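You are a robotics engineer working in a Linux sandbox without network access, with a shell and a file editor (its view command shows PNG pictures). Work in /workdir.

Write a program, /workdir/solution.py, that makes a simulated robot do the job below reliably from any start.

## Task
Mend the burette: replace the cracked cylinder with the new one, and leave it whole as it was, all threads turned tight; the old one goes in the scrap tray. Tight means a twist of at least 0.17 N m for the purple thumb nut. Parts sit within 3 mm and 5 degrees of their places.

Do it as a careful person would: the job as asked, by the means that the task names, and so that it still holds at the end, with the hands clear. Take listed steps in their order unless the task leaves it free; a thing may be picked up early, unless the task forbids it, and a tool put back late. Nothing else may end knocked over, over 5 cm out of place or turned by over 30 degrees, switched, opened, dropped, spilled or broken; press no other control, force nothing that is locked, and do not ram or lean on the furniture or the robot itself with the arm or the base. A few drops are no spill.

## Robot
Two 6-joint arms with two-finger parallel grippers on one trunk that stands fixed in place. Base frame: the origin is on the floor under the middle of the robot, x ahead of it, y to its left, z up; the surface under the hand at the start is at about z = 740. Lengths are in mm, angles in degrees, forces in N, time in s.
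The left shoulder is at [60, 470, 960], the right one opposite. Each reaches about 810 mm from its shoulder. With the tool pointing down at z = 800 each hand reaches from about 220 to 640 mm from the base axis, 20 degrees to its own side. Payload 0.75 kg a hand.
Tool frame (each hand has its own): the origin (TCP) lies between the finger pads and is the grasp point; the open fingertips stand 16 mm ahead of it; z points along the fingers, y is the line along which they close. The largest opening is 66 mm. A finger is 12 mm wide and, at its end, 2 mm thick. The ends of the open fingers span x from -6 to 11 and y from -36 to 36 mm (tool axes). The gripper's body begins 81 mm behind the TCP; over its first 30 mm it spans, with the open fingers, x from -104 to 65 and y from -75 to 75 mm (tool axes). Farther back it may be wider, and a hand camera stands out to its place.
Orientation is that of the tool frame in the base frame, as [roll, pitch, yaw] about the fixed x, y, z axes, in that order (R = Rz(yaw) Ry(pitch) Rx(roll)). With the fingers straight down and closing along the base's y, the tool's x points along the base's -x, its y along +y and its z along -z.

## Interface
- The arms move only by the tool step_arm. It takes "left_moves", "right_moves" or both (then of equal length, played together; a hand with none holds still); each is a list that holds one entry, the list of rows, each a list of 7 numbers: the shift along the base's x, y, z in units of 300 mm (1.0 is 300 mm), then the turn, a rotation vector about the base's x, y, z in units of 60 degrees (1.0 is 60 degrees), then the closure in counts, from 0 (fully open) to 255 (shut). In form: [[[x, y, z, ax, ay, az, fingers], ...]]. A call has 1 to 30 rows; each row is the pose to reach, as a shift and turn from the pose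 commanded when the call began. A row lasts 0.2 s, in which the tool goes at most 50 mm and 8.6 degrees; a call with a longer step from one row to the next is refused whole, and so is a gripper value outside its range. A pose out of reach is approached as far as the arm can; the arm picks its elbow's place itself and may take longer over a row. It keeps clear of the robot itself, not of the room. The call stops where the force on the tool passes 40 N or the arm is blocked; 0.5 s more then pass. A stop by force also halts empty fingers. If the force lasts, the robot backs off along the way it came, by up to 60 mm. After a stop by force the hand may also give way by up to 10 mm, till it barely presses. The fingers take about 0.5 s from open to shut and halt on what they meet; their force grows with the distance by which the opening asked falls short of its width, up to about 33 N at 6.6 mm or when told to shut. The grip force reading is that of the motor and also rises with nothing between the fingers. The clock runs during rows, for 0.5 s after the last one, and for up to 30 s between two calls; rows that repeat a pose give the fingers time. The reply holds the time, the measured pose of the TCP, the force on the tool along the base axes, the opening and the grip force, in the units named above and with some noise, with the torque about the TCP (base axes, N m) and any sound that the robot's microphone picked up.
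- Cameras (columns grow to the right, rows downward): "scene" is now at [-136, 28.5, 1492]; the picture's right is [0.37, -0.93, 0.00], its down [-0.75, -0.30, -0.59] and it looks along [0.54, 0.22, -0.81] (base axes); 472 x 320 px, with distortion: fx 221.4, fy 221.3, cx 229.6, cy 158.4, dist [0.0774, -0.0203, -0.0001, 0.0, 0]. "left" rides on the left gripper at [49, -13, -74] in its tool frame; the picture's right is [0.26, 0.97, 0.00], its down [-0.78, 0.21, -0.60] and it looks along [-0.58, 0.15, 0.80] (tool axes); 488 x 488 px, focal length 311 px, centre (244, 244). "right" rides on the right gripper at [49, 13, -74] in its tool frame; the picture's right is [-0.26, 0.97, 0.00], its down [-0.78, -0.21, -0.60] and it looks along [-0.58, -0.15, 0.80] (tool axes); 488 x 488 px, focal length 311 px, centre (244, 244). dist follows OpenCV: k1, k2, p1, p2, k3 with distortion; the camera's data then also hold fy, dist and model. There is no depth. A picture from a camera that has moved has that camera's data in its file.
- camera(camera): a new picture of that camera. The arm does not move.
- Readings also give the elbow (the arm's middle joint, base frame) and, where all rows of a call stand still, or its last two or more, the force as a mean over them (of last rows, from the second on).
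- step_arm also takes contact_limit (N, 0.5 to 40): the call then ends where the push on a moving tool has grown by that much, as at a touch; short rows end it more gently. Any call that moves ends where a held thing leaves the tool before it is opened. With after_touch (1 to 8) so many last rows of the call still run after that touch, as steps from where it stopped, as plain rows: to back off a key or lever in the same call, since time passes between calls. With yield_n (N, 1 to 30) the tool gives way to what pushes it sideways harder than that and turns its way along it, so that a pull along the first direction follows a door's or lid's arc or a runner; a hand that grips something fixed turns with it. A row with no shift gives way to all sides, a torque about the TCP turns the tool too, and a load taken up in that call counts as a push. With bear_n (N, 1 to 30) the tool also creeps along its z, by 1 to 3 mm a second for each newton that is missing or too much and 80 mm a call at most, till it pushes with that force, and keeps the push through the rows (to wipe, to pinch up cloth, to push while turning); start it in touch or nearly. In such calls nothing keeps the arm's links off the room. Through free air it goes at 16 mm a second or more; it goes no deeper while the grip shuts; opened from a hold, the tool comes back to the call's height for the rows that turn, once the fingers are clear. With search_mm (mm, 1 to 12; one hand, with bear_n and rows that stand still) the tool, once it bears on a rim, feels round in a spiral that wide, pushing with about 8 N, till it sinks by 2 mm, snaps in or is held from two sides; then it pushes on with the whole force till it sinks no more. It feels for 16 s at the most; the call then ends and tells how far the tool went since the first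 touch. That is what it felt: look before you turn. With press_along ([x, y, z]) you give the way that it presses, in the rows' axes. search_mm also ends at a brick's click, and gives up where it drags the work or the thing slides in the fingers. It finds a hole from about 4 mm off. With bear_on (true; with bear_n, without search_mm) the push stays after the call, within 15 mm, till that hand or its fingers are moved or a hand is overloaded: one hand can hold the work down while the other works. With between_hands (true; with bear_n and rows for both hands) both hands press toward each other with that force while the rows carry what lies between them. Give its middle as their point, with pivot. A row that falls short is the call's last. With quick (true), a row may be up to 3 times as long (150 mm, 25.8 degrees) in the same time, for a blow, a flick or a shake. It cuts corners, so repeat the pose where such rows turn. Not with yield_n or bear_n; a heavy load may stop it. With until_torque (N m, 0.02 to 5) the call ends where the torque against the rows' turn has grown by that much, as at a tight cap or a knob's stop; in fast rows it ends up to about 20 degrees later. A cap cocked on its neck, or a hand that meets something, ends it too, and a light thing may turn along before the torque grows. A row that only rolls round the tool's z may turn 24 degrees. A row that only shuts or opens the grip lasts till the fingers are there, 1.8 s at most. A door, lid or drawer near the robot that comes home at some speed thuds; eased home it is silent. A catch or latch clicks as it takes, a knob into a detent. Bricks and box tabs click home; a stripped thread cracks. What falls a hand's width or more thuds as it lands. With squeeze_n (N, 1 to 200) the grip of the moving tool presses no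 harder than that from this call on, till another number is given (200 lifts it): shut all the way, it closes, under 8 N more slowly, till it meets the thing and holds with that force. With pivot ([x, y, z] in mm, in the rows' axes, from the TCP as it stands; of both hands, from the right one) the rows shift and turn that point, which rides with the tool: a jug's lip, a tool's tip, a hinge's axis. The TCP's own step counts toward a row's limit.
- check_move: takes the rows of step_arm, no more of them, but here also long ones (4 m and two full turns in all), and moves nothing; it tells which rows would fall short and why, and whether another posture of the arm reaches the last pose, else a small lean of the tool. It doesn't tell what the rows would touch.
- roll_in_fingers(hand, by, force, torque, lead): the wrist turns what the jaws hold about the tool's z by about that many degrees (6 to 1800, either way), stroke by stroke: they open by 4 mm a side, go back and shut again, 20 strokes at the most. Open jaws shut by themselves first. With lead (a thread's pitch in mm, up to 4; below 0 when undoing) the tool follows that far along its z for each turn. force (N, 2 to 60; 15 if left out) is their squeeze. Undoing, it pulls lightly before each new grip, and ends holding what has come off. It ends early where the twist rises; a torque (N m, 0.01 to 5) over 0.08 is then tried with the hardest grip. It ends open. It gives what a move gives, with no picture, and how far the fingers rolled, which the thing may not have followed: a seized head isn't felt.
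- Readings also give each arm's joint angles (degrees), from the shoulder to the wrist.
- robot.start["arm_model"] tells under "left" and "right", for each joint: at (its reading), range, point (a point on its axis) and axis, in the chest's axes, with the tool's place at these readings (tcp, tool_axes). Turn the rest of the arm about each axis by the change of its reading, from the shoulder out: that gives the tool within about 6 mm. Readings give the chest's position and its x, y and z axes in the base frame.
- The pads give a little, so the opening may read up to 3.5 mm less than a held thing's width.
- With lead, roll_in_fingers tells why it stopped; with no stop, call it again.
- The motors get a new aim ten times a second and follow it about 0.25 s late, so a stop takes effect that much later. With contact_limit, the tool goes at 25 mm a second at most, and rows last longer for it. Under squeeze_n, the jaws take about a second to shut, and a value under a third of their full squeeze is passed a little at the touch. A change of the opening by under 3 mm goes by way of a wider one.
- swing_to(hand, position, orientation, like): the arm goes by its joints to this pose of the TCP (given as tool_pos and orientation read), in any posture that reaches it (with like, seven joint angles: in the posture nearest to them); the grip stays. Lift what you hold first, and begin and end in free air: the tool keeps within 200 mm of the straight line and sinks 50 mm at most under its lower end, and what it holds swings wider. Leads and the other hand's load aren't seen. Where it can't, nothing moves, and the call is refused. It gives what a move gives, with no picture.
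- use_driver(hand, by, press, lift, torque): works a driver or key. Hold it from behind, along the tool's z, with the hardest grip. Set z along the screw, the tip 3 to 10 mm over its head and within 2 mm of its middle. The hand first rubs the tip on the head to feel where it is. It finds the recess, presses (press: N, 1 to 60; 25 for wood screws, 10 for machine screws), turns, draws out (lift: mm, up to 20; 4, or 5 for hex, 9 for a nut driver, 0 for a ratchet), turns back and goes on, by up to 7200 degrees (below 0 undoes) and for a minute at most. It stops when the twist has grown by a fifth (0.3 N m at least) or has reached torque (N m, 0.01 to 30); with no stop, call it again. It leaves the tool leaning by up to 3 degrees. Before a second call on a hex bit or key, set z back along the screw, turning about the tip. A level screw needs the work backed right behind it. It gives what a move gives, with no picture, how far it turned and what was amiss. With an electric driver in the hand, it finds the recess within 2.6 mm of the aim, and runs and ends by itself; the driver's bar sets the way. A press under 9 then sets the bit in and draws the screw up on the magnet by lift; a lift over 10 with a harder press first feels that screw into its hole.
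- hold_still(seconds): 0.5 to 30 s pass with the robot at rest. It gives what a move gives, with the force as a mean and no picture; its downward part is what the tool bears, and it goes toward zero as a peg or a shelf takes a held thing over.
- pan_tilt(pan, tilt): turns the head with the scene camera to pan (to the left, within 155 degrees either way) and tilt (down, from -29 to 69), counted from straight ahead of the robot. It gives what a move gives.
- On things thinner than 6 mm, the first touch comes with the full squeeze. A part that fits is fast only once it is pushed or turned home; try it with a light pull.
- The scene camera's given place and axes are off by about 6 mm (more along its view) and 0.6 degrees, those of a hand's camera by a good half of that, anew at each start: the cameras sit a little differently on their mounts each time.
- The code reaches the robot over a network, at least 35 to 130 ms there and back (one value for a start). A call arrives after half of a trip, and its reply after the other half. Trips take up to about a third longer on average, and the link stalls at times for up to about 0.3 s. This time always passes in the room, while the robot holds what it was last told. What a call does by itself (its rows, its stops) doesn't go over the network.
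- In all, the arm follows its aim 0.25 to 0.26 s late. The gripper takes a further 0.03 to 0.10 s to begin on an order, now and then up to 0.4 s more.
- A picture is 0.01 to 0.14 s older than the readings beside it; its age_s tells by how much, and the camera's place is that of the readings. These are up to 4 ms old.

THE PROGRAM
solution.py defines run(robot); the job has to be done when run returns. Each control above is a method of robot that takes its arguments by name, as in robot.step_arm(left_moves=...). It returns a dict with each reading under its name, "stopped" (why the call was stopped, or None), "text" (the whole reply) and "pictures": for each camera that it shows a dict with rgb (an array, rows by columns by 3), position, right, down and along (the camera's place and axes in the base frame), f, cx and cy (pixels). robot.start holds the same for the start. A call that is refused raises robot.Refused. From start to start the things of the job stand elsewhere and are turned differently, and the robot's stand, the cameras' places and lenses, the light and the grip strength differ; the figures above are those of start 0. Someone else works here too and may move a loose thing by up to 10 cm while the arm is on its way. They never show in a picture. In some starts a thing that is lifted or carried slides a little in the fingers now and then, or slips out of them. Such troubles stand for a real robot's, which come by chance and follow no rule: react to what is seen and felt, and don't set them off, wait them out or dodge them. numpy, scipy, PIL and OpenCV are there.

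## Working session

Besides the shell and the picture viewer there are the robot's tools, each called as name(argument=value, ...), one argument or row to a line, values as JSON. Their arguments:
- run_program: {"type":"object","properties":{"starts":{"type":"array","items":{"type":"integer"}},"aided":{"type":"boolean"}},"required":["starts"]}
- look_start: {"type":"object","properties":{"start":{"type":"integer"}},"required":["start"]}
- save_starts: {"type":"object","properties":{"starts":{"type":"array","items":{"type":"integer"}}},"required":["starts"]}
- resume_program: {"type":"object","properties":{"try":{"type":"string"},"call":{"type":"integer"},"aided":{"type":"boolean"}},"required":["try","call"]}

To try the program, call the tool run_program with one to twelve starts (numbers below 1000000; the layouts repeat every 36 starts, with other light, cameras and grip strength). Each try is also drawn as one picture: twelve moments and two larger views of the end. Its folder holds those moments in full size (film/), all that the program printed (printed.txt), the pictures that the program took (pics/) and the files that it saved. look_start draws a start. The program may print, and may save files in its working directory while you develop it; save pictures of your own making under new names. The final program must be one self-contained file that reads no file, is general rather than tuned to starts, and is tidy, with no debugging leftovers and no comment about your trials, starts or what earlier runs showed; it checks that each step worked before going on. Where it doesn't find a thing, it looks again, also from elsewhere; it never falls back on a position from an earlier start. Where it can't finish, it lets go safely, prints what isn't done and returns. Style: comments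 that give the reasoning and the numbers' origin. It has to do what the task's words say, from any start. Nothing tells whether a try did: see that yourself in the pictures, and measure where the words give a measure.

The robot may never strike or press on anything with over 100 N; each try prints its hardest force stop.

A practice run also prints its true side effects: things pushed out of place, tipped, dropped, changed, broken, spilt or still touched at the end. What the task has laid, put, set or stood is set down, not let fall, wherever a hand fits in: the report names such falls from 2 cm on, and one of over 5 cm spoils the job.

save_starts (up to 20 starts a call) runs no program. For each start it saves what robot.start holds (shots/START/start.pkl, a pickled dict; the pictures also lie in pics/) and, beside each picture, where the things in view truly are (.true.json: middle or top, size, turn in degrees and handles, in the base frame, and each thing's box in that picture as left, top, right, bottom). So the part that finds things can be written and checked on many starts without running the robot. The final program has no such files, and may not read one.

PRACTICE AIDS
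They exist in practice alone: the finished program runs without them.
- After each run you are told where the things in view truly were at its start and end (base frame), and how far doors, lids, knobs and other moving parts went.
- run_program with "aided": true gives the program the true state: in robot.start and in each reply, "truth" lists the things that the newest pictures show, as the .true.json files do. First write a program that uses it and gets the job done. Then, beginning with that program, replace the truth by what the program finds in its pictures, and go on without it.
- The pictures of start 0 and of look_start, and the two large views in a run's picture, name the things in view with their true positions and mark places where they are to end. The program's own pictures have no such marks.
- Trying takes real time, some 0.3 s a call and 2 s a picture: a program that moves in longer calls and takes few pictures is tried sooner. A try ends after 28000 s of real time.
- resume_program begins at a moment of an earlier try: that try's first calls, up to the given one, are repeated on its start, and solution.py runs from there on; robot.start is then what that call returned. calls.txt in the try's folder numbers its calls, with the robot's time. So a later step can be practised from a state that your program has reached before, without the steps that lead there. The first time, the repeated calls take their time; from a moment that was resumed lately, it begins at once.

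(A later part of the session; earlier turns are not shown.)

```bash
cd /workdir && ls -la . dev dev/src runs && cat dev/src/10_geom.py dev/src/20_shapes.py
```

```text
.:
total 64
drwxr-xr-x  7 agent agent  4096 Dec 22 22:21 .
drwxr-xr-x 22 root  root   4096 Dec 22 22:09 ..
drwxr-xr-x  3 agent agent  4096 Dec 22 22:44 dev
drwxr-xr-x  2 agent agent  4096 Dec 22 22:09 pics
drwxr-xr-x 16 agent agent  4096 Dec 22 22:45 runs
drwxr-xr-x 38 agent agent  4096 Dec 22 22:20 shots
-rw-r--r--  1 agent agent 33917 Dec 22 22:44 solution.py
drwxr-xr-x  3 agent agent  4096 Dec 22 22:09 start0

dev:
total 72792
drwxr-xr-x 3 agent agent     4096 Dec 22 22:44 .
drwxr-xr-x 7 agent agent     4096 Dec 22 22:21 ..
-rw-r--r-- 1 agent agent      944 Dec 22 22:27 an1.py
-rw-r--r-- 1 agent agent      989 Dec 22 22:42 an10.py
-rw-r--r-- 1 agent agent     1151 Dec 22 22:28 an2.py
-rw-r--r-- 1 agent agent     1481 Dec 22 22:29 an3.py
-rw-r--r-- 1 agent agent      460 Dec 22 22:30 an4.py
-rw-r--r-- 1 agent agent     1256 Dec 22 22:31 an5.py
-rw-r--r-- 1 agent agent      637 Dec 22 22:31 an6.py
-rw-r--r-- 1 agent agent     3245 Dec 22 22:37 an7.py
-rw-r--r-- 1 agent agent     1009 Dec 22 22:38 an8.py
-rw-r--r-- 1 agent agent      795 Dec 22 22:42 an9.py
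-rw-r--r-- 1 agent agent     1655 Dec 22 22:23 ba0.py
-rw-r--r-- 1 agent agent     2226 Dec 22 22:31 base.py
-rw-r--r-- 1 agent agent      875 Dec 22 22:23 crop.py
-rw-r--r-- 1 agent agent     1121 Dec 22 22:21 e1.py
-rw-r--r-- 1 agent agent      816 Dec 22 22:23 e2.py
-rw-r--r-- 1 agent agent      847 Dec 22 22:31 e3.py
-rw-r--r-- 1 agent agent     1378 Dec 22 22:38 e4.py
-rw-r--r-- 1 agent agent     1510 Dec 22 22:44 e5.py
-rw-r--r-- 1 agent agent     1994 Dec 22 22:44 hook.py
-rw-r--r-- 1 agent agent      991 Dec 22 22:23 kin.py
-rw-r--r-- 1 agent agent     1871 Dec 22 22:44 lib.py
-rw-r--r-- 1 agent agent  1493609 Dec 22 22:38 m.png
-rw-r--r-- 1 agent agent      434 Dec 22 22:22 mont.py
-rw-r--r-- 1 agent agent      800 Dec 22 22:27 plot.py
-rw-r--r-- 1 agent agent  2392897 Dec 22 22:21 scenes0.png
-rw-r--r-- 1 agent agent  2307172 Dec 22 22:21 scenes1.png
-rw-r--r-- 1 agent agent  2387888 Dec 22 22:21 scenes2.png
-rw-r--r-- 1 agent agent      246 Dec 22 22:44 show.py
drwxr-xr-x 2 agent agent     4096 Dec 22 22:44 src
-rw-r--r-- 1 agent agent     1118 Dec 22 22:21 summ.py
-rw-r--r-- 1 agent agent     6548 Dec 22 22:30 trk0.py
-rw-r--r-- 1 agent agent 32910618 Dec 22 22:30 v1.pkl
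-rw-r--r-- 1 agent agent 32911455 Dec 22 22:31 v2.pkl

dev/src:
total 48
drwxr-xr-x 2 agent agent  4096 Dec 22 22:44 .
drwxr-xr-x 3 agent agent  4096 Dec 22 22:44 ..
-rw-r--r-- 1 agent agent  1999 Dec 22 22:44 10_geom.py
-rw-r--r-- 1 agent agent  4222 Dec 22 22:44 20_shapes.py
-rw-r--r-- 1 agent agent  9863 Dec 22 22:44 30_view.py
-rw-r--r-- 1 agent agent 14329 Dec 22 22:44 40_arm.py

runs:
total 64
drwxr-xr-x 16 agent agent 4096 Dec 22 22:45 .
drwxr-xr-x  7 agent agent 4096 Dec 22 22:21 ..
drwxr-xr-x  3 agent agent 4096 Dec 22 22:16 002_start1
drwxr-xr-x  4 agent agent 4096 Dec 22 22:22 004_start0
drwxr-xr-x  4 agent agent 4096 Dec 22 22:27 005_start0
drwxr-xr-x  4 agent agent 4096 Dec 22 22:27 005_start36
drwxr-xr-x  4 agent agent 4096 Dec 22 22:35 006_start1
drwxr-xr-x  4 agent agent 4096 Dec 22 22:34 006_start15
drwxr-xr-x  4 agent agent 4096 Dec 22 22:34 006_start16
drwxr-xr-x  4 agent agent 4096 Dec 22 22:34 006_start19
drwxr-xr-x  4 agent agent 4096 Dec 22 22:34 006_start25
drwxr-xr-x  4 agent agent 4096 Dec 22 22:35 006_start33
drwxr-xr-x  4 agent agent 4096 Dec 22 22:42 007_start0
drwxr-xr-x  4 agent agent 4096 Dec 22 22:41 007_start23
drwxr-xr-x  4 agent agent 4096 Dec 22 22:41 007_start29
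drwxr-xr-x  4 agent agent 4096 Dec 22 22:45 008_start0
import itertools

import cv2
import numpy as np
from numpy.linalg import inv, norm
from scipy.spatial.transform import Rotation


class Trouble(Exception):
    """A step did not work; the text says what was seen or felt."""


# ---------------------------------------------------------------------------------------------
# Poses: 4 x 4 matrices, in mm and degrees
# ---------------------------------------------------------------------------------------------

def pose(position=(0, 0, 0), rotation=np.eye(3)):
    result = np.eye(4)
    result[:3, :3], result[:3, 3] = rotation, position
    return result


def shift(x=0, y=0, z=0):
    return pose((x, y, z))


def turn(axis, degrees):
    """A turn about "x", "y" or "z"."""
    i, j = {"x": (1, 2), "y": (2, 0), "z": (0, 1)}[axis]
    result = np.eye(4)
    result[i, i] = result[j, j] = np.cos(np.radians(degrees))
    result[j, i] = np.sin(np.radians(degrees))
    result[i, j] = -result[j, i]
    return result


def from_six(six):
    """The pose of a shift and a rotation vector."""
    return pose(six[:3], Rotation.from_rotvec(six[3:], degrees=True).as_matrix())


def to_six(frame):
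    return np.r_[frame[:3, 3], Rotation.from_matrix(frame[:3, :3]).as_rotvec(degrees=True)]


def apply(frame, points):
    return np.asarray(points) @ frame[:3, :3].T + frame[:3, 3]


def between(start, end, part):
    return start @ from_six(part * to_six(inv(start) @ end))


def unit(vectors):
    return vectors / (norm(vectors, axis=-1, keepdims=True) + 1e-12)


def bearing(vector):
    return np.degrees(np.arctan2(vector[1], vector[0]))


def wrap(degrees):
    return (degrees + 180) % 360 - 180


def tilt(frame):
    """The angle of a frame's z axis from straight up."""
    return np.degrees(np.arccos(np.clip(frame[2, 2], -1, 1)))


def grid(*ranges):
    return np.stack(np.meshgrid(*ranges, indexing="ij"), -1).reshape(-1, len(ranges)).astype(float)


DOWN = turn("y", 180)  # fingers down, the hand camera on the robot's side of them


# ---------------------------------------------------------------------------------------------
# Shapes of the parts, measured in close pictures from several sides
# ---------------------------------------------------------------------------------------------

# Colours as View gives them (brightness, magenta, warmth; the bare table is 1, 0, 0), for a
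# solid's sides and for its top.
BARE = (1.0, 0.03, 0.0)
SLATE = ((0.6, 0.22, -0.04), (1.1, 0.45, -0.06))
BLACK = ((0.41, 0.13, -0.02), (0.54, 0.2, 0.02))
STEEL = ((0.66, 0.27, 0.0), (1.2, 0.42, 0.1))
WHITE = ((1.15, 0.35, 0.08), (1.5, 0.48, 0.1))
PURPLE = ((0.56, 0.7, -0.02), (1.03, 1.1, 0.0))
SHADE = ((0.3, 0.2, 0.0), (0.3, 0.2, 0.0))
GLASS = ((1.22, 0.25, 0.04), (1.4, 0.35, 0.06))
BORE = (GLASS[0], GLASS[0])

TABLE = 740.0         # the table top in the base frame; the heights below count from it
DECK = 28.0           # where the cylinder's foot sits on the burette
SEAT = 88.0           # the underside of the valve head
STUD_Y = 44.0         # the studs stand this far to either side of the piston
STUD_TOP = 114.0
PISTON_TOP = 58.0
HEAD_HEIGHT = 15.0
NUT_RADIUS, NUT_HEIGHT = 12.5, 15.0
TUBE_RADIUS, TUBE_HEIGHT = 15.0, 60.0


class Solid:
    """A convex body between two level polygons. Without colours it only hides other bodies."""

    def __init__(self, lower, upper, low, high, colours, smooth=False):
        count = len(lower)
        lower, upper = np.c_[lower, np.full(count, low)], np.c_[upper, np.full(count, high)]
        this = np.arange(count)
        after = (this + 1) % count
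        self.colours, self.corners = colours, np.vstack([lower, upper])
        # Faces: the sides, then the bottom, then the top.
        normals = unit(np.vstack([np.cross(lower[after] - lower, upper - lower), (0, 0, 1), (0, 0, 1)]))
        on_face = np.vstack([lower, lower[0], upper[0]])
        self.normals = normals * np.sign(((on_face - self.corners.mean(0)) * normals).sum(1))[:, None]
        self.offsets = (self.normals * on_face).sum(1)
        self.edge_from = np.vstack([lower, upper, lower])
        self.edge_to = np.vstack([lower[after], upper[after], upper])
        self.edge_faces = np.c_[np.tile(this, 3), np.r_[[count] * count, [count + 1] * count, (this - 1) % count]]
        self.edge_sharp = np.r_[[True] * (2 * count), [not smooth] * count]

    def hit(self, origin, rays):
        """How far along each ray it enters the body (inf for never), and whether by the top."""
        slope = rays @ self.normals.T + 1e-12
        reach = (self.offsets - self.normals @ origin) / slope
        entries = np.where(slope < 0, reach, -np.inf)
        entry, leave = entries.max(1), np.where(slope > 0, reach, np.inf).min(1)
        return np.where((0 < entry) & (entry < leave), entry, np.inf), entries[:, -1] == entry


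def prism(outline, low, high, colours):
    return Solid(outline, outline, low, high, colours)


def block(half_x, half_y, low, high, colours, y=0):
    return prism(np.array([(1, 1), (-1, 1), (-1, -1), (1, -1)]) * (half_x, half_y) + (0, y), low, high, colours)


def rod(radius, low, high, colours, y=0, top_radius=None):
    angles = np.linspace(0, 2 * np.pi, 32 if radius > 8 else 16, endpoint=False)
    ring = np.c_[np.cos(angles), np.sin(angles)]
    return Solid(ring * radius + (0, y), ring * (top_radius or radius) + (0, y), low, high, colours, smooth=True)


# Each shape has its origin in the middle of its underside; the studs lie along y.
BASE_SHAPE = [block(55.9, 63, 20.7, 26.9, SLATE), block(54.7, 61.8, 5, 20.7, WHITE),
              block(11.8, 82, 0, 2.9, WHITE), rod(11, 27, PISTON_TOP, None)]
for stud_y in (-STUD_Y, STUD_Y):
    BASE_SHAPE += [rod(6.4, 26.9, SEAT - 1, STEEL, stud_y), rod(3, SEAT - 1, STUD_TOP, None, stud_y)]
HEAD_OUTLINE = np.array([(18, 50.6), (12.6, 56), (-12.6, 56), (-18, 50.6)])
HEAD_SHAPE = [prism(np.vstack([HEAD_OUTLINE, -HEAD_OUTLINE]), 0, HEAD_HEIGHT, BLACK), rod(9.1, 15, 19.6, STEEL),
              block(11.5, 3.2, 19.6, 26.2, PURPLE), block(21, 5, 2, 13, None)]
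NUT_SHAPE = [rod(NUT_RADIUS + 0.04, 4.1, NUT_HEIGHT, PURPLE), rod(3.1, 14, NUT_HEIGHT + 0.01, SHADE)]
TUBE_SHAPE = [rod(TUBE_RADIUS, 0, TUBE_HEIGHT, GLASS), rod(11.5, 59, TUBE_HEIGHT + 0.01, BORE)]
```

```bash
cd /workdir && cat dev/src/30_view.py
```

```text
# ---------------------------------------------------------------------------------------------
# Seeing
# ---------------------------------------------------------------------------------------------

class View:
    """A picture with the best guess of its camera's pose, and its colours relative to the table."""

    def __init__(self, picture, camera=None):
        if camera is None:
            axes = np.column_stack([picture["right"], picture["down"], picture["along"]])
            camera = pose(picture["position"], Rotation.from_matrix(axes).as_matrix())
        self.camera, self.focal = camera, picture["f"]
        self.centre = np.array([picture["cx"], picture["cy"]]) - 0.5
        self.bend = picture["dist"][:2] if "dist" in picture else (0, 0)
        rgb = cv2.GaussianBlur(np.asarray(picture["rgb"], np.float32), (0, 0), 0.8) + 1
        # The table is the only large green thing, so it takes out brightness and colour cast.
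        green = (rgb[..., 0] * rgb[..., 2] < 0.84 * rgb[..., 1] ** 2) & (rgb[..., 1] > 60)
        rgb /= np.median(rgb[green], 0) if green.sum() > 500 else np.array([118, 140, 124])
        red, green, blue = np.moveaxis(rgb, 2, 0)
        self.colour = np.dstack([rgb.mean(2), 2.5 * ((red + blue) / 2 - green), red - blue])
        self.open = np.zeros(red.shape, np.float32)  # 1 where neither frame nor finger is in the way
        self.open[4:-4, 4:-4] = 1
        self.rgb = picture["rgb"]  #D

    def project(self, points, camera=None):
        local = apply(inv(self.camera if camera is None else camera), points)
        flat = local[..., :2] / np.maximum(local[..., 2:], 1)
        square = np.minimum((flat ** 2).sum(-1, keepdims=True), 3)
        return flat * (1 + self.bend[0] * square + self.bend[1] * square ** 2) * self.focal + self.centre

    def rays(self, pixels):
        flat = bent = (np.asarray(pixels) - self.centre) / self.focal
        for _ in range(4):
            square = (flat ** 2).sum(-1, keepdims=True)
            flat = bent / (1 + self.bend[0] * square + self.bend[1] * square ** 2)
        return np.c_[flat, np.ones(len(flat))] @ self.camera[:3, :3].T

    def on_level(self, pixels, height):
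        rays, origin = self.rays(pixels), self.camera[:3, 3]
        return origin + rays * ((height - origin[2]) / np.minimum(rays[:, 2:], -1e-3))

    @staticmethod
    def sample(image, pixels):
        """Values between the pixels, 0 outside; OpenCV wants the places as a table under 32768 long."""
        flat = np.clip(pixels, -99, 9999).reshape(-1, 2).astype(np.float32)
        table = np.pad(flat, ((0, 1024 - len(flat) % 1024), (0, 0))).reshape(-1, 1024, 2)
        values = cv2.remap(image, table, None, cv2.INTER_LINEAR)
        return values.reshape(table.size // 2, -1)[:len(flat)].reshape(pixels.shape[:-1] + image.shape[2:])

    def sees(self, pixels):
        return self.sample(self.open, pixels) > 0.99

    def trace(self, bodies, rays):
        """What each ray meets first among (shape, pose) pairs: how far off, and its colour."""
        nearest, colour = np.full(len(rays), np.inf), np.tile(BARE, (len(rays), 1))
        for shape, frame in bodies:
            origin, local = apply(inv(frame), self.camera[:3, 3]), rays @ frame[:3, :3]
            for solid in shape:
                reach, top = solid.hit(origin, local)
                first = reach < nearest
                nearest[first] = reach[first]
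                colour[first] = np.array(solid.colours)[top[first] * 1] if solid.colours else np.nan
        return nearest, colour

    def outline(self, bodies, others=(), spacing=3.0):
        """Points on the bodies' visible edges, the way across each edge, and the colour step there."""
        origin, points, tangents = self.camera[:3, 3], [], []
        for shape, frame in bodies:
            for solid in (solid for solid in shape if solid.colours):
                facing = (solid.normals @ apply(inv(frame), origin) > solid.offsets)[solid.edge_faces].sum(1)
                shown = (facing == 1) | ((facing == 2) & solid.edge_sharp)
                start, end = apply(frame, solid.edge_from[shown]), apply(frame, solid.edge_to[shown])
                length = np.minimum(norm(self.project(end) - self.project(start), axis=1), 600)
                run = np.r_[0, np.cumsum(length)]
                at = np.arange(spacing / 2, run[-1], spacing)
                edge = np.searchsorted(run, at) - 1
                points.append(start[edge] + (end - start)[edge] * ((at - run[edge]) / length[edge])[:, None])
                tangents.append(unit(end - start)[edge])
        points, tangents = np.vstack(points), np.vstack(tangents)
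        pixels = self.project(points)
        across = unit(self.project(points + 0.1 * tangents) - pixels)[:, ::-1] * (-1, 1)
        # An edge is of use where both sides keep their colour for 3 px, about twice the blur.
        everything = [*bodies, *others]
        sides = [self.trace(everything, self.rays(pixels + across * k))[1] for k in (-3, -0.6, 0.6, 3)]
        step = sides[2] - sides[1]
        keep = ((self.trace(everything, points - origin)[0] > 0.997) & (norm(step, axis=1) > 0.12)
                & (sides[0] == sides[1]).all(1) & (sides[2] == sides[3]).all(1))
        return points[keep], across[keep], step[keep]

    def edges(self, pixels, across, step, reach):
        """Where a colour step like the expected one lies within reach (px), and a weight for each."""
        places = np.arange(-reach - 1.5, reach + 1.51, 0.5)
        line = pixels[:, None] + across[:, None] * places[:, None]
        along = across[:, None, ::-1] * (-1, 1)
        profile = sum(self.sample(self.colour, line + along * k) for k in (-1.5, 0, 1.5)) / 3
        rise, places = ((profile[:, 4:] - profile[:, :-4]) * unit(step)[:, None]).sum(2), places[2:-2]
        before, here, after = rise[:, :-2], rise[:, 1:-1], rise[:, 2:]
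        # Over 2 px a blurred edge rises by a third of its step; more than that is no better.
        full = norm(step, axis=1) / 3
        worth = np.minimum(here, full[:, None]) * (here >= before) * (here > after) * self.sees(line[:, 3:-3])
        best = np.arange(len(pixels)), (worth * np.exp(-0.5 * (places[1:-1] / reach) ** 2)).argmax(1)
        peak = 0.25 * (before[best] - after[best]) / np.minimum(before[best] - 2 * here[best] + after[best], -1e-6)
        weight = (worth[best] > np.maximum(0.35 * full, 0.025)) * np.minimum(here[best] / 0.12, 1)
        return pixels + across * (places[1:-1][best[1]] + np.clip(peak, -0.5, 0.5))[:, None], weight

    def best_shift(self, pixels, across, step, reach):
        """The shift in the picture (px) at which the edges agree best, and how well they do."""
        stride = max(1.5, reach / 16)
        blurred = cv2.GaussianBlur(self.colour, (0, 0), 0.6 * stride)
        some = slice(None, None, len(pixels) // 150 + 1)
        shifts = grid(*[np.arange(-16, 17) * stride] * 2)
        shifts = shifts[norm(shifts, axis=1) <= reach]
        places, half = pixels[some] + shifts[:, None], across[some] * (stride + 0.5)
        rise = self.sample(blurred, places + half) - self.sample(blurred, places - half)
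        agreement = 2 * (rise * step[some]).sum(2) / ((rise ** 2).sum(2) / 0.7 + 0.7 * (step[some] ** 2).sum(1))
        seen = self.sees(places + half) & self.sees(places - half)
        score = ((np.maximum(agreement, 0) ** 2 - 0.1) * seen).mean(1) * (1 - 0.2 * (shifts ** 2).sum(1) / reach ** 2)
        return shifts[score.argmax()], score.max()

    def fit(self, bodies, anchor, spread, others=(), reach=12):
        """Move the bodies as one until their edges lie on the picture's.

        The move is a shift and turn in the anchor's frame, expected within the covariance
        `spread`. Gives that move, its covariance, and the share and number of the edge points in
        sight that were then found within a pixel.
        """
        def moving(six):
            return anchor @ from_six(six) @ inv(anchor)

        def outline(six):
            points, across, step = self.outline([(shape, moving(six) @ frame) for shape, frame in bodies], others)
            return apply(inv(moving(six)), points), across, step

        def settle(six, points, across, found, weight, tolerance):
            def misses(six):
                return ((self.project(apply(moving(six), points)) - found) * across).sum(1)
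            for _ in range(4):
                miss = misses(six)
                slopes = np.column_stack([misses(six + 0.01 * axis) - miss for axis in np.eye(6)]) / 0.01
                weighted = slopes.T * weight / (1 + (miss / tolerance) ** 2)
                covariance = inv(weighted @ slopes + inv(spread))
                six = six - covariance @ (weighted @ miss + inv(spread) @ six)
            return six, covariance, misses(six)

        six = np.zeros(6)
        points, across, step = outline(six)
        if len(points) < 12:
            return six, spread, 0, 0
        pixels = self.project(points)
        found = pixels + self.best_shift(pixels, across, step, reach)[0]
        six = settle(six, points, across, found, self.sees(found), np.inf)[0]
        for reaches in ((8, 6), (5, 3), (2, 1.5))[reach <= 20:]:
            points, across, step = outline(six)
            if len(points) < 12:
                return six, spread, 0, 0
            for near in reaches:
                found, weight = self.edges(self.project(apply(moving(six), points)), across, step, near)
                six, covariance, miss = settle(six, points, across, found, weight, near / 3)
        good = int(((weight > 0) & (abs(miss) < 1)).sum())
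        self.drawn = getattr(self, "drawn", []) + [(self.project(apply(moving(six), points)), (weight > 0) & (abs(miss) < 1))]  #D
        return six, covariance, good / max(1, self.sees(self.project(apply(moving(six), points))).sum()), good
```

```bash
cd /workdir && cat dev/src/40_arm.py
```

```text
# ---------------------------------------------------------------------------------------------
# The arms
# ---------------------------------------------------------------------------------------------

# Upper arm, forearm and wrist-to-TCP lengths, and the upper arm's crank, from the arm model.
LINKS = np.array([305.85, 300.0, 199.7])
CRANK = 11.23
# A joint stays put till its aim is this many degrees away (half the gap between slow sweeps up
# and down): its friction over its stiffness.
SLACK = np.array([0.15, 1.05, 0.42, 0.2, 0.25, 0.22])
# How far the true arm may differ from its readings: shift and turn of the whole arm, the joints'
# zeros, the give of shoulder and elbow under gravity, and the links' lengths.
ERROR_SPREAD = np.r_[15, 15, 6, 0.4, 0.4, 3, 2, 2, 2, 4, 4, 3, 0.6, 0.6, 2, 2, 2]
OPEN = 66.0
FINGERTIP = 16.0
# A finger's outline as the hand camera sees it, in the tool frame with y counted from the pad:
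# far inner edge, tip, near outer edge, then its foot. Triangulated from pictures at three openings.
FINGER = np.array([(-28.2, 7.2, -55), (-2.2, 0, 16), (7.64, 0, 16), (7.64, 2.03, 16),
                   (17.3, 23.2, -32.5), (17.3, 60, -32.5), (-28.2, 60, -55)])


def finger(gap, side):
    return (FINGER + (0, gap / 2, 0)) * (1, side, 1)


class Arm:
    """One arm, moved in true coordinates.

    The readings are off by millimetres and degrees, so a Kalman filter learns their errors from
    every look at the burette. Friction is overcome by aiming each joint past its goal by its slack.
    """

    def __init__(self, robot, readings, side):
        self.robot, self.readings, self.side = robot, readings, side
        self.mirror = -1 if side == "left" else 1
        self.shoulder = np.array([60.0, -470.0 * self.mirror, 960.0])
        self.errors, self.doubt = np.zeros(len(ERROR_SPREAD)), np.diag(ERROR_SPREAD ** 2)
        self.mount = inv(self.read_pose()) @ View(robot.start["pictures"][side]).camera
        self.slack = SLACK.copy()
        self.asked_gap = OPEN
        self.forget_aim()

    # -- kinematics

    def forward(self, joints, links=LINKS):
        waist, shoulder, elbow, twist, wrist, roll = joints
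        return (pose(self.shoulder) @ turn("z", self.mirror * waist) @ turn("y", shoulder + CRANK) @ shift(z=links[0])
                @ turn("y", elbow - CRANK) @ shift(z=links[1]) @ turn("z", self.mirror * twist) @ turn("y", wrist)
                @ turn("z", self.mirror * roll) @ shift(z=links[2]))

    def backward(self, tool, links=LINKS):
        """Joint angles for a pose, elbow up; the arm is left straight where it can't reach."""
        upper, fore, hand = links
        wrist = apply(tool, (0, 0, -hand)) - self.shoulder
        bend = np.arccos(np.clip((wrist @ wrist - upper ** 2 - fore ** 2) / (2 * upper * fore), -1, 1))
        slant = np.arctan2(norm(wrist[:2]), wrist[2]) - np.arctan2(fore * np.sin(bend), upper + fore * np.cos(bend))
        slant, bend = np.degrees([slant, bend])
        rest = inv(turn("z", bearing(wrist)) @ turn("y", slant + bend)) @ tool
        return np.array([self.mirror * bearing(wrist), slant - CRANK, bend + CRANK, self.mirror * bearing(rest[:, 2]),
                         tilt(rest), self.mirror * bearing(rest[2] * (-1, 1, 0, 0))])

    @staticmethod
    def leverage(joints):
        """How level upper arm, forearm and hand lie: their weights' pull goes with it."""
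        return np.sin(np.radians([joints[1] + CRANK, joints[1] + joints[2], joints[1] + joints[2] + joints[4]]))

    def sag(self, joints):
        """How far the joints hang below their aims; fitted to readings all over the workspace."""
        return np.array([(0, 0, 0), (1.2, 0.25, 0.25), (0, 0.5, 0), (0, 0, 0), (0, 0, 0.4), (0, 0, 0)]) @ self.leverage(joints)

    def joint_errors(self, joints, errors):
        upper, fore, _ = self.leverage(joints)
        return errors[6:12] + (0, errors[12] * upper, errors[13] * fore, 0, 0, 0)

    @staticmethod
    def stand(errors):
        """The error of the whole arm's place, with its turn about the middle of the workspace."""
        middle = shift(450, 0, 800)
        return middle @ from_six(errors[:6]) @ inv(middle)

    def true_pose(self, joints, errors):
        return self.stand(errors) @ self.forward(joints + self.joint_errors(joints, errors), LINKS + errors[14:17])

    def solve(self, tool):
        """The readings at which the tool truly has this pose."""
        true = joints = self.backward(inv(self.stand(self.errors)) @ tool, LINKS + self.errors[14:17])
        for _ in range(2):
            joints = true - self.joint_errors(joints, self.errors)
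        return joints

    def reaches(self, tool, bend=14):
        """Whether the pose leaves the elbow bent that much and the wrist away from its stops."""
        joints = self.solve(tool)
        elbow = min(joints[2], joints[2] + self.joint_errors(joints, self.errors)[2])
        return elbow > CRANK + bend and joints[1] < 68 and abs(joints[3]) < 100 and 12 < joints[4] < 122 and abs(joints[5]) < 170

    # -- readings

    def call(self, control, **arguments):
        reply = getattr(self.robot, control)(**arguments)
        self.readings.update(reply)
        return reply

    def read_pose(self):
        angles = self.readings[self.side + "_orientation"]
        return pose(self.readings[self.side + "_tool_pos"], Rotation.from_euler("xyz", angles, degrees=True).as_matrix())

    @property
    def joints(self):
        """From the pose, which is read more finely than the angles, unless the elbow is too straight for that."""
        read = np.delete(self.readings[self.side + "_joint angles"], 2)
        return self.backward(self.read_pose()) if read[2] > CRANK + 6 and read[4] > 5 else read

    @property
    def tool(self):
        return self.true_pose(self.joints, self.errors)

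    @property
    def gap(self):
        return self.readings[self.side + "_finger_gap"]

    # -- the hand camera

    def look(self):
        view = View(self.call("camera", camera=self.side)["pictures"][self.side], self.tool @ self.mount)
        for side in (-1, 1):
            outline = view.project(finger(self.gap, side), self.mount).astype(np.int32)
            cv2.fillPoly(view.open, [outline], 0)
            cv2.polylines(view.open, [outline], True, 0, 11)
        keep_view(self, view)  #D
        return view

    def calibrate_camera(self):
        """Find how the camera sits on the hand from the fingers' edges at two openings."""
        shots = []
        for gap in (20, OPEN):
            self.grip(gap)
            view = View(self.call("camera", camera=self.side)["pictures"][self.side], self.mount)
            points, across = [], []
            for side, (first, count) in itertools.product((-1, 1), ((0, 50), (1, 16), (3, 40))):
                start, end = finger(self.gap, side)[first:first + 2]
                points.append(start + np.linspace(0.12, 0.88, count)[:, None] * (end - start))
                across.append(np.tile(unit(view.project(end) - view.project(start))[::-1] * (side, -side), (count, 1)))
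            shots.append((view, np.vstack(points), np.vstack(across)))
        firmness = np.diag(1 / np.array([3, 3, 3, 0.35, 0.35, 0.35]) ** 2) * 0.3
        six, best = np.zeros(6), 0
        for reach in (30, 20, 12, 6, 3, 2):
            found = [view.edges(view.project(points, self.mount @ from_six(six)), across,
                                np.tile((0.65, 0, 0), (len(points), 1)), reach) for view, points, across in shots]
            weight = np.concatenate([weight for _, weight in found])

            def misses(six):
                return np.concatenate([((view.project(points, self.mount @ from_six(six)) - pixels) * across).sum(1)
                                       for (view, points, across), (pixels, _) in zip(shots, found)])
            for _ in range(5):
                miss = misses(six)
                slopes = np.column_stack([misses(six + 0.01 * axis) - miss for axis in np.eye(6)]) / 0.01
                weighted = slopes.T * weight / (1 + (4 * miss / reach) ** 2)
                six -= inv(weighted @ slopes + firmness) @ (weighted @ miss + firmness @ six)
        share = ((abs(miss) < 0.8) & (weight > 0)).mean()
        note("mount", self.side, six, share, (self.mount @ from_six(six))[:3, 3])  #D
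        if share > 0.55:
            self.mount = self.mount @ from_six(six)
        return share > 0.55

    def locate(self, view, bodies, others=()):
        """Correct the arm's errors by where the fixed bodies show in the view. Tells whether they did."""
        joints, tool = self.joints, self.tool
        slopes = np.column_stack([to_six(inv(tool) @ self.true_pose(joints, self.errors + 0.01 * axis))
                                  for axis in np.eye(len(self.errors))]) / 0.01
        spread = slopes @ self.doubt @ slopes.T + np.diag(np.array([0.1, 0.1, 0.1, 0.05, 0.05, 0.05]) ** 2)
        reach = np.clip(22 * np.sqrt(np.trace(spread[3:, 3:])), 12, 110)
        six, covariance, share, count = view.fit(bodies, tool, spread, others, reach)
        note("locate", self.side, "pic", view.number, six, "share %.2f" % share, count, "sd", np.sqrt(np.diag(covariance)))  #D
        if share < 0.6 or count < 60:
            return False
        gain = self.doubt @ slopes.T @ inv(spread)
        self.doubt -= gain @ (spread - covariance) @ gain.T
        seen = tool @ inv(from_six(six))
        self.errors += gain @ to_six(inv(tool) @ seen)
        if norm(six[3:]) > 1:  # too large a step to be linear
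            self.errors += gain @ to_six(inv(self.tool) @ seen)
        view.camera = seen @ self.mount
        view.located = (joints, seen, covariance)  #D
        return True

    # -- moving

    def forget_aim(self):
        """The rows count from the pose last commanded, which isn't told: guess it from the readings."""
        self.aim = self.forward(self.joints - self.sag(self.joints))
        self.lag_doubt = np.array([np.diag([slack, 0.2 * slack + 0.03]) ** 2 for slack in SLACK])

    def send(self, aims, gaps):
        """Command joint aims, a row each, split where a row would be too long. Gives why it stopped, if it did."""
        poses, closures, last = [], [], self.aim
        for aim, gap in zip(aims, gaps):
            end = self.forward(np.maximum(aim, (-175, -104, CRANK + 4, -175, -105, -175)))
            step = to_six(inv(last) @ end)
            roll_only = norm(step[:5]) < 1e-3
            parts = int(max(norm(step[:3]) / 48, norm(step[3:]) / (23.5 if roll_only else 8.4))) + 1
            poses += [between(last, end, (k + 1) / parts) for k in range(parts)]
            closures += [float(np.clip(255 * (1 - gap / 65.5), 0, 255))] * parts
            last = end
        self.asked_gap = gaps[-1]
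        for first in range(0, len(poses), 30):
            rows = [[*((end[:3, 3] - self.aim[:3, 3]) / 300).tolist(), *(to_six(end @ inv(self.aim))[3:] / 60).tolist(), closure]
                    for end, closure in zip(poses[first:first + 30], closures[first:first + 30])]
            reply = self.call("step_arm", **{self.side + "_moves": [rows]})
            self.aim = poses[first + len(rows) - 1]
            if reply["stopped"]:
                self.forget_aim()
                return reply["stopped"]
        return None

    def grip(self, gap):
        """Ask for this opening; the fingers press with 5 N for each mm that they can't close."""
        return self.send([self.backward(self.aim)] * 2, [gap] * 2)

    def follow(self, path, free=True):
        """Lead the joints along a path; free tells that nothing hinders them, so their lag can be learnt."""
        start = self.joints
        ways = np.clip(np.diff([start, *path], axis=0) * len(path) / 0.04, -1, 1)
        # First take up the slack, and at the end let it go again: a joint left under strain creeps.
        goals, ways = [start, *path, path[-1], path[-1]], [ways[0], *ways, ways[-1], 0 * ways[-1]]
        aims = [goal - self.sag(goal) + self.slack * way for goal, way in zip(goals, ways)]
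        stopped = self.send(aims, [self.asked_gap] * len(aims))
        travel = abs(self.joints - start)
        # What the error model leaves out grows with the way gone: about 0.3 mm in 10 degrees.
        self.doubt[:6, :6] += np.diag(np.array([0.1, 0.1, 0.1, 0.02, 0.02, 0.02]) ** 2) * (0.5 + travel[:5].max() + travel[5] / 20)
        if free and not stopped:
            self.learn_lag(self.joints - path[-1], ways[-2], travel[:5].max())
        note("follow", self.side, self.tool[:3, 3], "err", self.tool[:3, 3] - self.true_pose(path[-1], self.errors)[:3, 3], self.joints - path[-1], "F", self.readings[self.side + "_wrist_force"], "gap", self.gap, stopped or "")  #D
        if stopped:
            raise Trouble(f"the {self.side} arm was stopped: {stopped}")

    def learn_lag(self, miss, ways, travel):
        """A miss comes from a wrong idea of the aim or of the slack: a small Kalman filter per joint splits it."""
        aim = self.backward(self.aim)
        for joint in np.flatnonzero(abs(ways) == 1):
            doubt, mix = self.lag_doubt[joint], np.array([1, ways[joint]])
            doubt += np.diag([0.002 + 0.002 * travel, 0.0001 + 0.0001 * travel])
            gain = doubt @ mix / (mix @ doubt @ mix + 0.1 ** 2)
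            doubt -= np.outer(gain, mix @ doubt)
            aim[joint] += gain[0] * miss[joint]
            self.slack[joint] = np.clip(self.slack[joint] - gain[1] * miss[joint], 0.3 * SLACK[joint], 1.7 * SLACK[joint])
        self.aim = self.forward(aim)

    def move(self, *goals, speed=22, free=True):
        """Go in straight lines through true poses, at speed mm a row (5 rows a second)."""
        path, last = [], self.tool
        for goal in goals:
            step = to_six(inv(last) @ goal)
            rows = int(max(norm(step[:3]) / speed, norm(step[3:]) / 6)) + 1
            path += [self.solve(between(last, goal, (k + 1) / rows)) for k in range(rows)]
            last = goal
        self.follow(path, free)

    def settle(self, goal, within=0.5):
        """Move, and correct till the readings are that near the goal."""
        for _ in range(5):
            miss = to_six(inv(self.tool) @ goal)
            if norm(miss[:3] * (1, 1, 0.6)) < within and norm(miss[3:]) < within:
                break
            self.move(goal)
```

```bash
cd /workdir && cat dev/e5.py dev/hook.py dev/lib.py dev/show.py dev/mont.py dev/crop.py dev/plot.py
```

```text
def run(robot):
    readings = dict(robot.start)
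    L, R = Arm(robot, readings, 'left'), Arm(robot, readings, 'right')
    c = [t for t in robot.start['truth'] if t['name'] == 'valve head'][0]['centre']
    B = shift(c[0], c[1], TABLE)
    R.move(shift(300, -330, 1040) @ DOWN)
    L.move(B @ shift(-90, 150, 200) @ DOWN)
    L.calibrate_camera()
    nuts = [(NUT_SHAPE, B @ shift(0, y, SEAT + 15)) for y in (44, -44)]
    bodies = [(BASE_SHAPE, B), (HEAD_SHAPE, B @ shift(z=SEAT))]
    tube = [([rod(15, 0, 60, None)], B @ shift(z=DECK))]
    for yaw, z in ((0, 220), (-60, 170), (60, 170)):
        L.move(B @ turn('z', yaw) @ shift(-30, 0, z) @ DOWN); L.locate(L.look(), bodies + nuts, tube)
    def at(z, yaw=0, y=44): return B @ shift(0, y, z) @ turn('z', yaw) @ DOWN
    def see():
        v = L.look(); L.locate(v, bodies + nuts[1:], tube + nuts[:1])
        six, _, share, n = v.fit(nuts[:1], nuts[0][1], np.diag(np.array([2, 2, 5, 2, 2, .01]) ** 2), bodies, 25)
        nuts[0] = (NUT_SHAPE, nuts[0][1] @ from_six(six))
        note('nut', to_six(inv(B) @ nuts[0][1]), share, n, 'tool', to_six(inv(B) @ L.tool @ DOWN), L.gap, readings['left_ft_torque'], truth('nut'))
    L.settle(at(145)); see()
    L.grip(42)
    L.settle(at(122)); see()
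    L.settle(at(122)); L.grip(21); see()
    for k in range(8):
        o = L.call('roll_in_fingers', hand='left', by=-720, lead=-1, force=25)
        note(o['text'][:0], 'F', o['left_wrist_force'], o['left_joint angles']); see()
        if L.gap < 26: break

# ---- dev hooks
import pickle, time as _time
np.set_printoptions(precision=2, suppress=True, linewidth=250)
_S = dict(log=[], views=[], t=0, n=0, truth=[], echo=False)
def note(*a):
    a = [round(float(x), 2) if isinstance(x, (float, np.floating)) else x for x in a]
    if _S['echo']: print(*a); return
    with open('dbg.txt', 'a') as f: print(len(_S['log']), '%.0fs' % _S['t'], *a, file=f)
def keep_view(arm, view):
    view.number = _S['n']
    if _S['views']:
        old = _S['views'][-1]; old.update({k: getattr(old['view'], k, None) for k in ('camera', 'drawn', 'located')}); old['view'] = None
    _S['views'].append(dict(n=_S['n'], call=len(_S['log']), side=arm.side, gap=arm.gap, mount=arm.mount, joints=arm.joints, guess=view.camera, view=view, truth=_S['truth']))
def truth(name):
    return [(t['centre'], t['yaw'], t['tilt']) for t in _S['truth'] if name in t['name'] and 'centre' in t]
class Logged:
    def __init__(s, robot): s.r = robot; s.start = robot.start; s.Refused = robot.Refused
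    def __getattr__(s, n):
        f = getattr(s.r, n)
        def g(**k):
            o = f(**k); _S['t'] = o.get('time', _S['t']); _S['truth'] = o.get('truth', []); _S['n'] += len(o.get('pictures', {}))
            _S['log'].append((n, k, {**o, 'text': '', 'pictures': {c: {**p, 'rgb': None} for c, p in o.get('pictures', {}).items()}}))
            odd = {a: b for a, b in o.items() if a not in s.start and 'joints allow' not in a and a not in ('taken', 'truth', 'stops so far') and 'mean force' not in a}
            if odd or o['stopped']: note('REPLY', n, o['stopped'], odd)
            return o
        return g
_run = run
def run(robot):
    t = _time.time()
    try: _run(Logged(robot))
    finally:
        note('real', _time.time() - t, 'cpu', _time.process_time(), 'pics', _S['n'])
        for old in _S['views'][-1:]: old.update({k: getattr(old['view'], k, None) for k in ('camera', 'drawn', 'located')}); old['view'] = None
        pickle.dump(_S, open('log.pkl', 'wb'))
import glob,re,json
for _f in sorted(glob.glob('/workdir/dev/src/*.py')): exec(compile(open(_f).read(),_f,'exec'))
if 'run' not in globals(): run=None
exec(open('/workdir/dev/hook.py').read()); _S['echo']=True
def shot(s): return pickle.load(open(f'/workdir/shots/{s}/start.pkl','rb'))
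def true_things(s): return {t['name']:t for c in('scene','left','right') for t in json.load(open(f'/workdir/shots/{s%36}/pics/000_{c}.true.json'))['things']}
def load(run): return pickle.load(open(f'/workdir/runs/{run}/log.pkl','rb'))
def picfile(run,n): return sorted(f for f in glob.glob(f'/workdir/runs/{run}/pics/*.png') if '/000_' not in f)[n-1]
def picture(f):
    p=json.load(open(f[:-3]+'json')); p['rgb']=cv2.imread(f)[...,::-1].copy(); return p
def getview(run,n,S=None,key='camera'):
    S=S or load(run); v=[v for v in S['views'] if v['n']==n]
    if not v: return View(picture(picfile(run,n))),None
    v=v[0]; view=View(picture(picfile(run,n)),v[key]); view.number=n
    for side in(-1,1):
        o=view.project(finger(v['gap'],side),v['mount']).astype(np.int32); cv2.fillPoly(view.open,[o],0); cv2.polylines(view.open,[o],True,0,11)
    return view,v
def render(view,drawn=None,sc=1,mask=True):
    im=cv2.resize(view.rgb[...,::-1],None,fx=sc,fy=sc,interpolation=cv2.INTER_CUBIC)
    for px,ok in (drawn or getattr(view,'drawn',None) or []):
        for u,k in zip(px,ok): cv2.circle(im,tuple(int(x) for x in np.round(np.clip((u+.5)*sc-.5,-9,9999))),0,(0,255,255) if k else (0,0,255),-1)
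    cv2.putText(im,str(getattr(view,'number','')),(3,14),0,.5,(0,255,255))
    return im
def sheet(T,n,f='/workdir/dev/m.png'):
    h=max(t.shape[0] for t in T); w=max(t.shape[1] for t in T); T=[np.pad(t,((0,h-t.shape[0]),(0,w-t.shape[1]),(0,0))) for t in T]
    n=min(n,len(T)); T=T+[T[0]*0]*(-len(T)%n); cv2.imwrite(f,np.vstack([np.hstack(T[i:i+n]) for i in range(0,len(T),n)]))
# show.py run cols scale n n n ...
import sys; exec(open('/workdir/dev/lib.py').read())
r,cols,sc,*ns=sys.argv[1:]; S=load(r); T=[]
for n in ns:
    view,v=getview(r,int(n),S); T.append(render(view,v and v['drawn'],float(sc)))
sheet(T,int(cols))
import sys
from PIL import Image, ImageDraw
out, cols, *fs = sys.argv[1:]
cols=int(cols)
ims=[Image.open(f).convert('RGB') for f in fs]
w=max(i.width for i in ims); h=max(i.height for i in ims)
M=Image.new('RGB',(w*cols,h*((len(ims)+cols-1)//cols)))
for k,(i,f) in enumerate(zip(ims,fs)):
    ImageDraw.Draw(i).text((3,3),f.replace('runs/','').replace('pics/',''),fill=(255,255,0))
    M.paste(i,(w*(k%cols),h*(k//cols)))
M.save(out)
import sys
from PIL import Image, ImageDraw
# crop.py out cols scale file:x0,y0,x1,y1 ...
out, cols, sc, *fs = sys.argv[1:]
cols=int(cols); sc=float(sc); ims=[]
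for f in fs:
    f,b=f.split(':'); b=[int(x) for x in b.split(',')]
    i=Image.open(f).convert('RGB').crop(b); i=i.resize((int(i.width*sc),int(i.height*sc)),Image.BICUBIC)
    d=ImageDraw.Draw(i)
    for x in range((b[0]//20+1)*20,b[2],20): d.line([((x-b[0]+.5)*sc,0),((x-b[0]+.5)*sc,6)],fill='yellow'); d.text(((x-b[0])*sc+3,5),str(x),fill='yellow')
    for y in range((b[1]//20+1)*20,b[3],20): d.line([(0,(y-b[1]+.5)*sc),(6,(y-b[1]+.5)*sc)],fill='yellow'); d.text((7,(y-b[1])*sc-3),str(y),fill='yellow')
    ims.append(i)
w=max(i.width for i in ims); h=max(i.height for i in ims)
M=Image.new('RGB',(w*cols,h*((len(ims)+cols-1)//cols)))
for k,i in enumerate(ims): M.paste(i,(w*(k%cols),h*(k//cols)))
M.save(out)
import numpy as np, cv2
COL=[(200,80,0),(0,100,255),(0,160,0),(0,0,200),(160,0,160),(100,100,0)]
def plot(series,w=600,h=130,x=None):
    im=np.full((h,w,3),255,np.uint8); lo=min(np.nanmin(s) for s in series); hi=max(np.nanmax(s) for s in series)+1e-9
    Y=lambda v:int(h-5-(v-lo)/(hi-lo)*(h-10))
    if lo<0<hi: cv2.line(im,(0,Y(0)),(w,Y(0)),(200,200,200))
    for s,c in zip(series,COL):
        xs=np.linspace(0,1,len(s)) if x is None else (np.array(x)-min(x))/(max(x)-min(x))
        p=np.array([(int(35+a*(w-40)),Y(v)) for a,v in zip(xs,s)])
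        cv2.polylines(im,[p],False,c,1,cv2.LINE_AA)
        for q in p: cv2.circle(im,tuple(map(int,q)),1,c,-1)
    cv2.putText(im,f'{hi:.2f}',(0,10),0,.35,(0,0,0)); cv2.putText(im,f'{lo:.2f}',(0,h-3),0,.35,(0,0,0)); im[-1]=0; im[:,-1]=0
    return im
```

```bash
cd /workdir && sed -i 's/\[reach <= 20:\]/[int(reach <= 20):]/' dev/src/30_view.py && sed -i 's/six, best = np.zeros(6), 0/six = np.zeros(6)/' dev/src/40_arm.py && cat dev/src/*.py dev/e5.py dev/hook.py > solution.py
```

```text
(no output)
```

run_program(
  starts=[0],
  aided=true,
)

```text
start 0: the program ran to its end; ended at 177 s after 42 calls; force stops 0; side effects: pb head is still touched; pb nut0 is still touched; picture: runs/009_start0/film.png
truly, at the start (base frame, mm): new cylinder middle [361.0, 49.0, 770.0], turned -40.0 degrees; valve head middle [450.0, 170.0, 841.0], turned -90.0 degrees; purple thumb nut middle [450.0, 214.0, 850.0], turned -90.0 degrees; purple thumb nut middle [450.0, 126.0, 850.0], turned -90.0 degrees; cracked cylinder middle [450.0, 170.0, 798.0], turned -90.0 degrees; scrap top [570.0, 68.0, 744.0], turned 89.0 degrees; scrap tray middle [570.0, 68.0, 754.0], turned 89.0 degrees
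truly, at the end (base frame, mm): new cylinder middle [361.0, 49.0, 770.0], turned -40.0 degrees; valve head middle [450.0, 169.0, 841.0], turned -90.0 degrees; purple thumb nut middle [450.0, 214.0, 851.0], turned 44.0 degrees; purple thumb nut middle [450.0, 126.0, 850.0], turned -90.0 degrees; cracked cylinder middle [450.0, 169.0, 798.0], turned -89.0 degrees; scrap top [570.0, 68.0, 744.0], turned 89.0 degrees; scrap tray middle [570.0, 68.0, 754.0], turned 89.0 degrees; burette leaflet middle [767.0, 116.0, 873.0], turned -98.0 degrees; folded purple works t-shirt middle [457.0, 655.0, 769.0], turned -89.0 degrees
```

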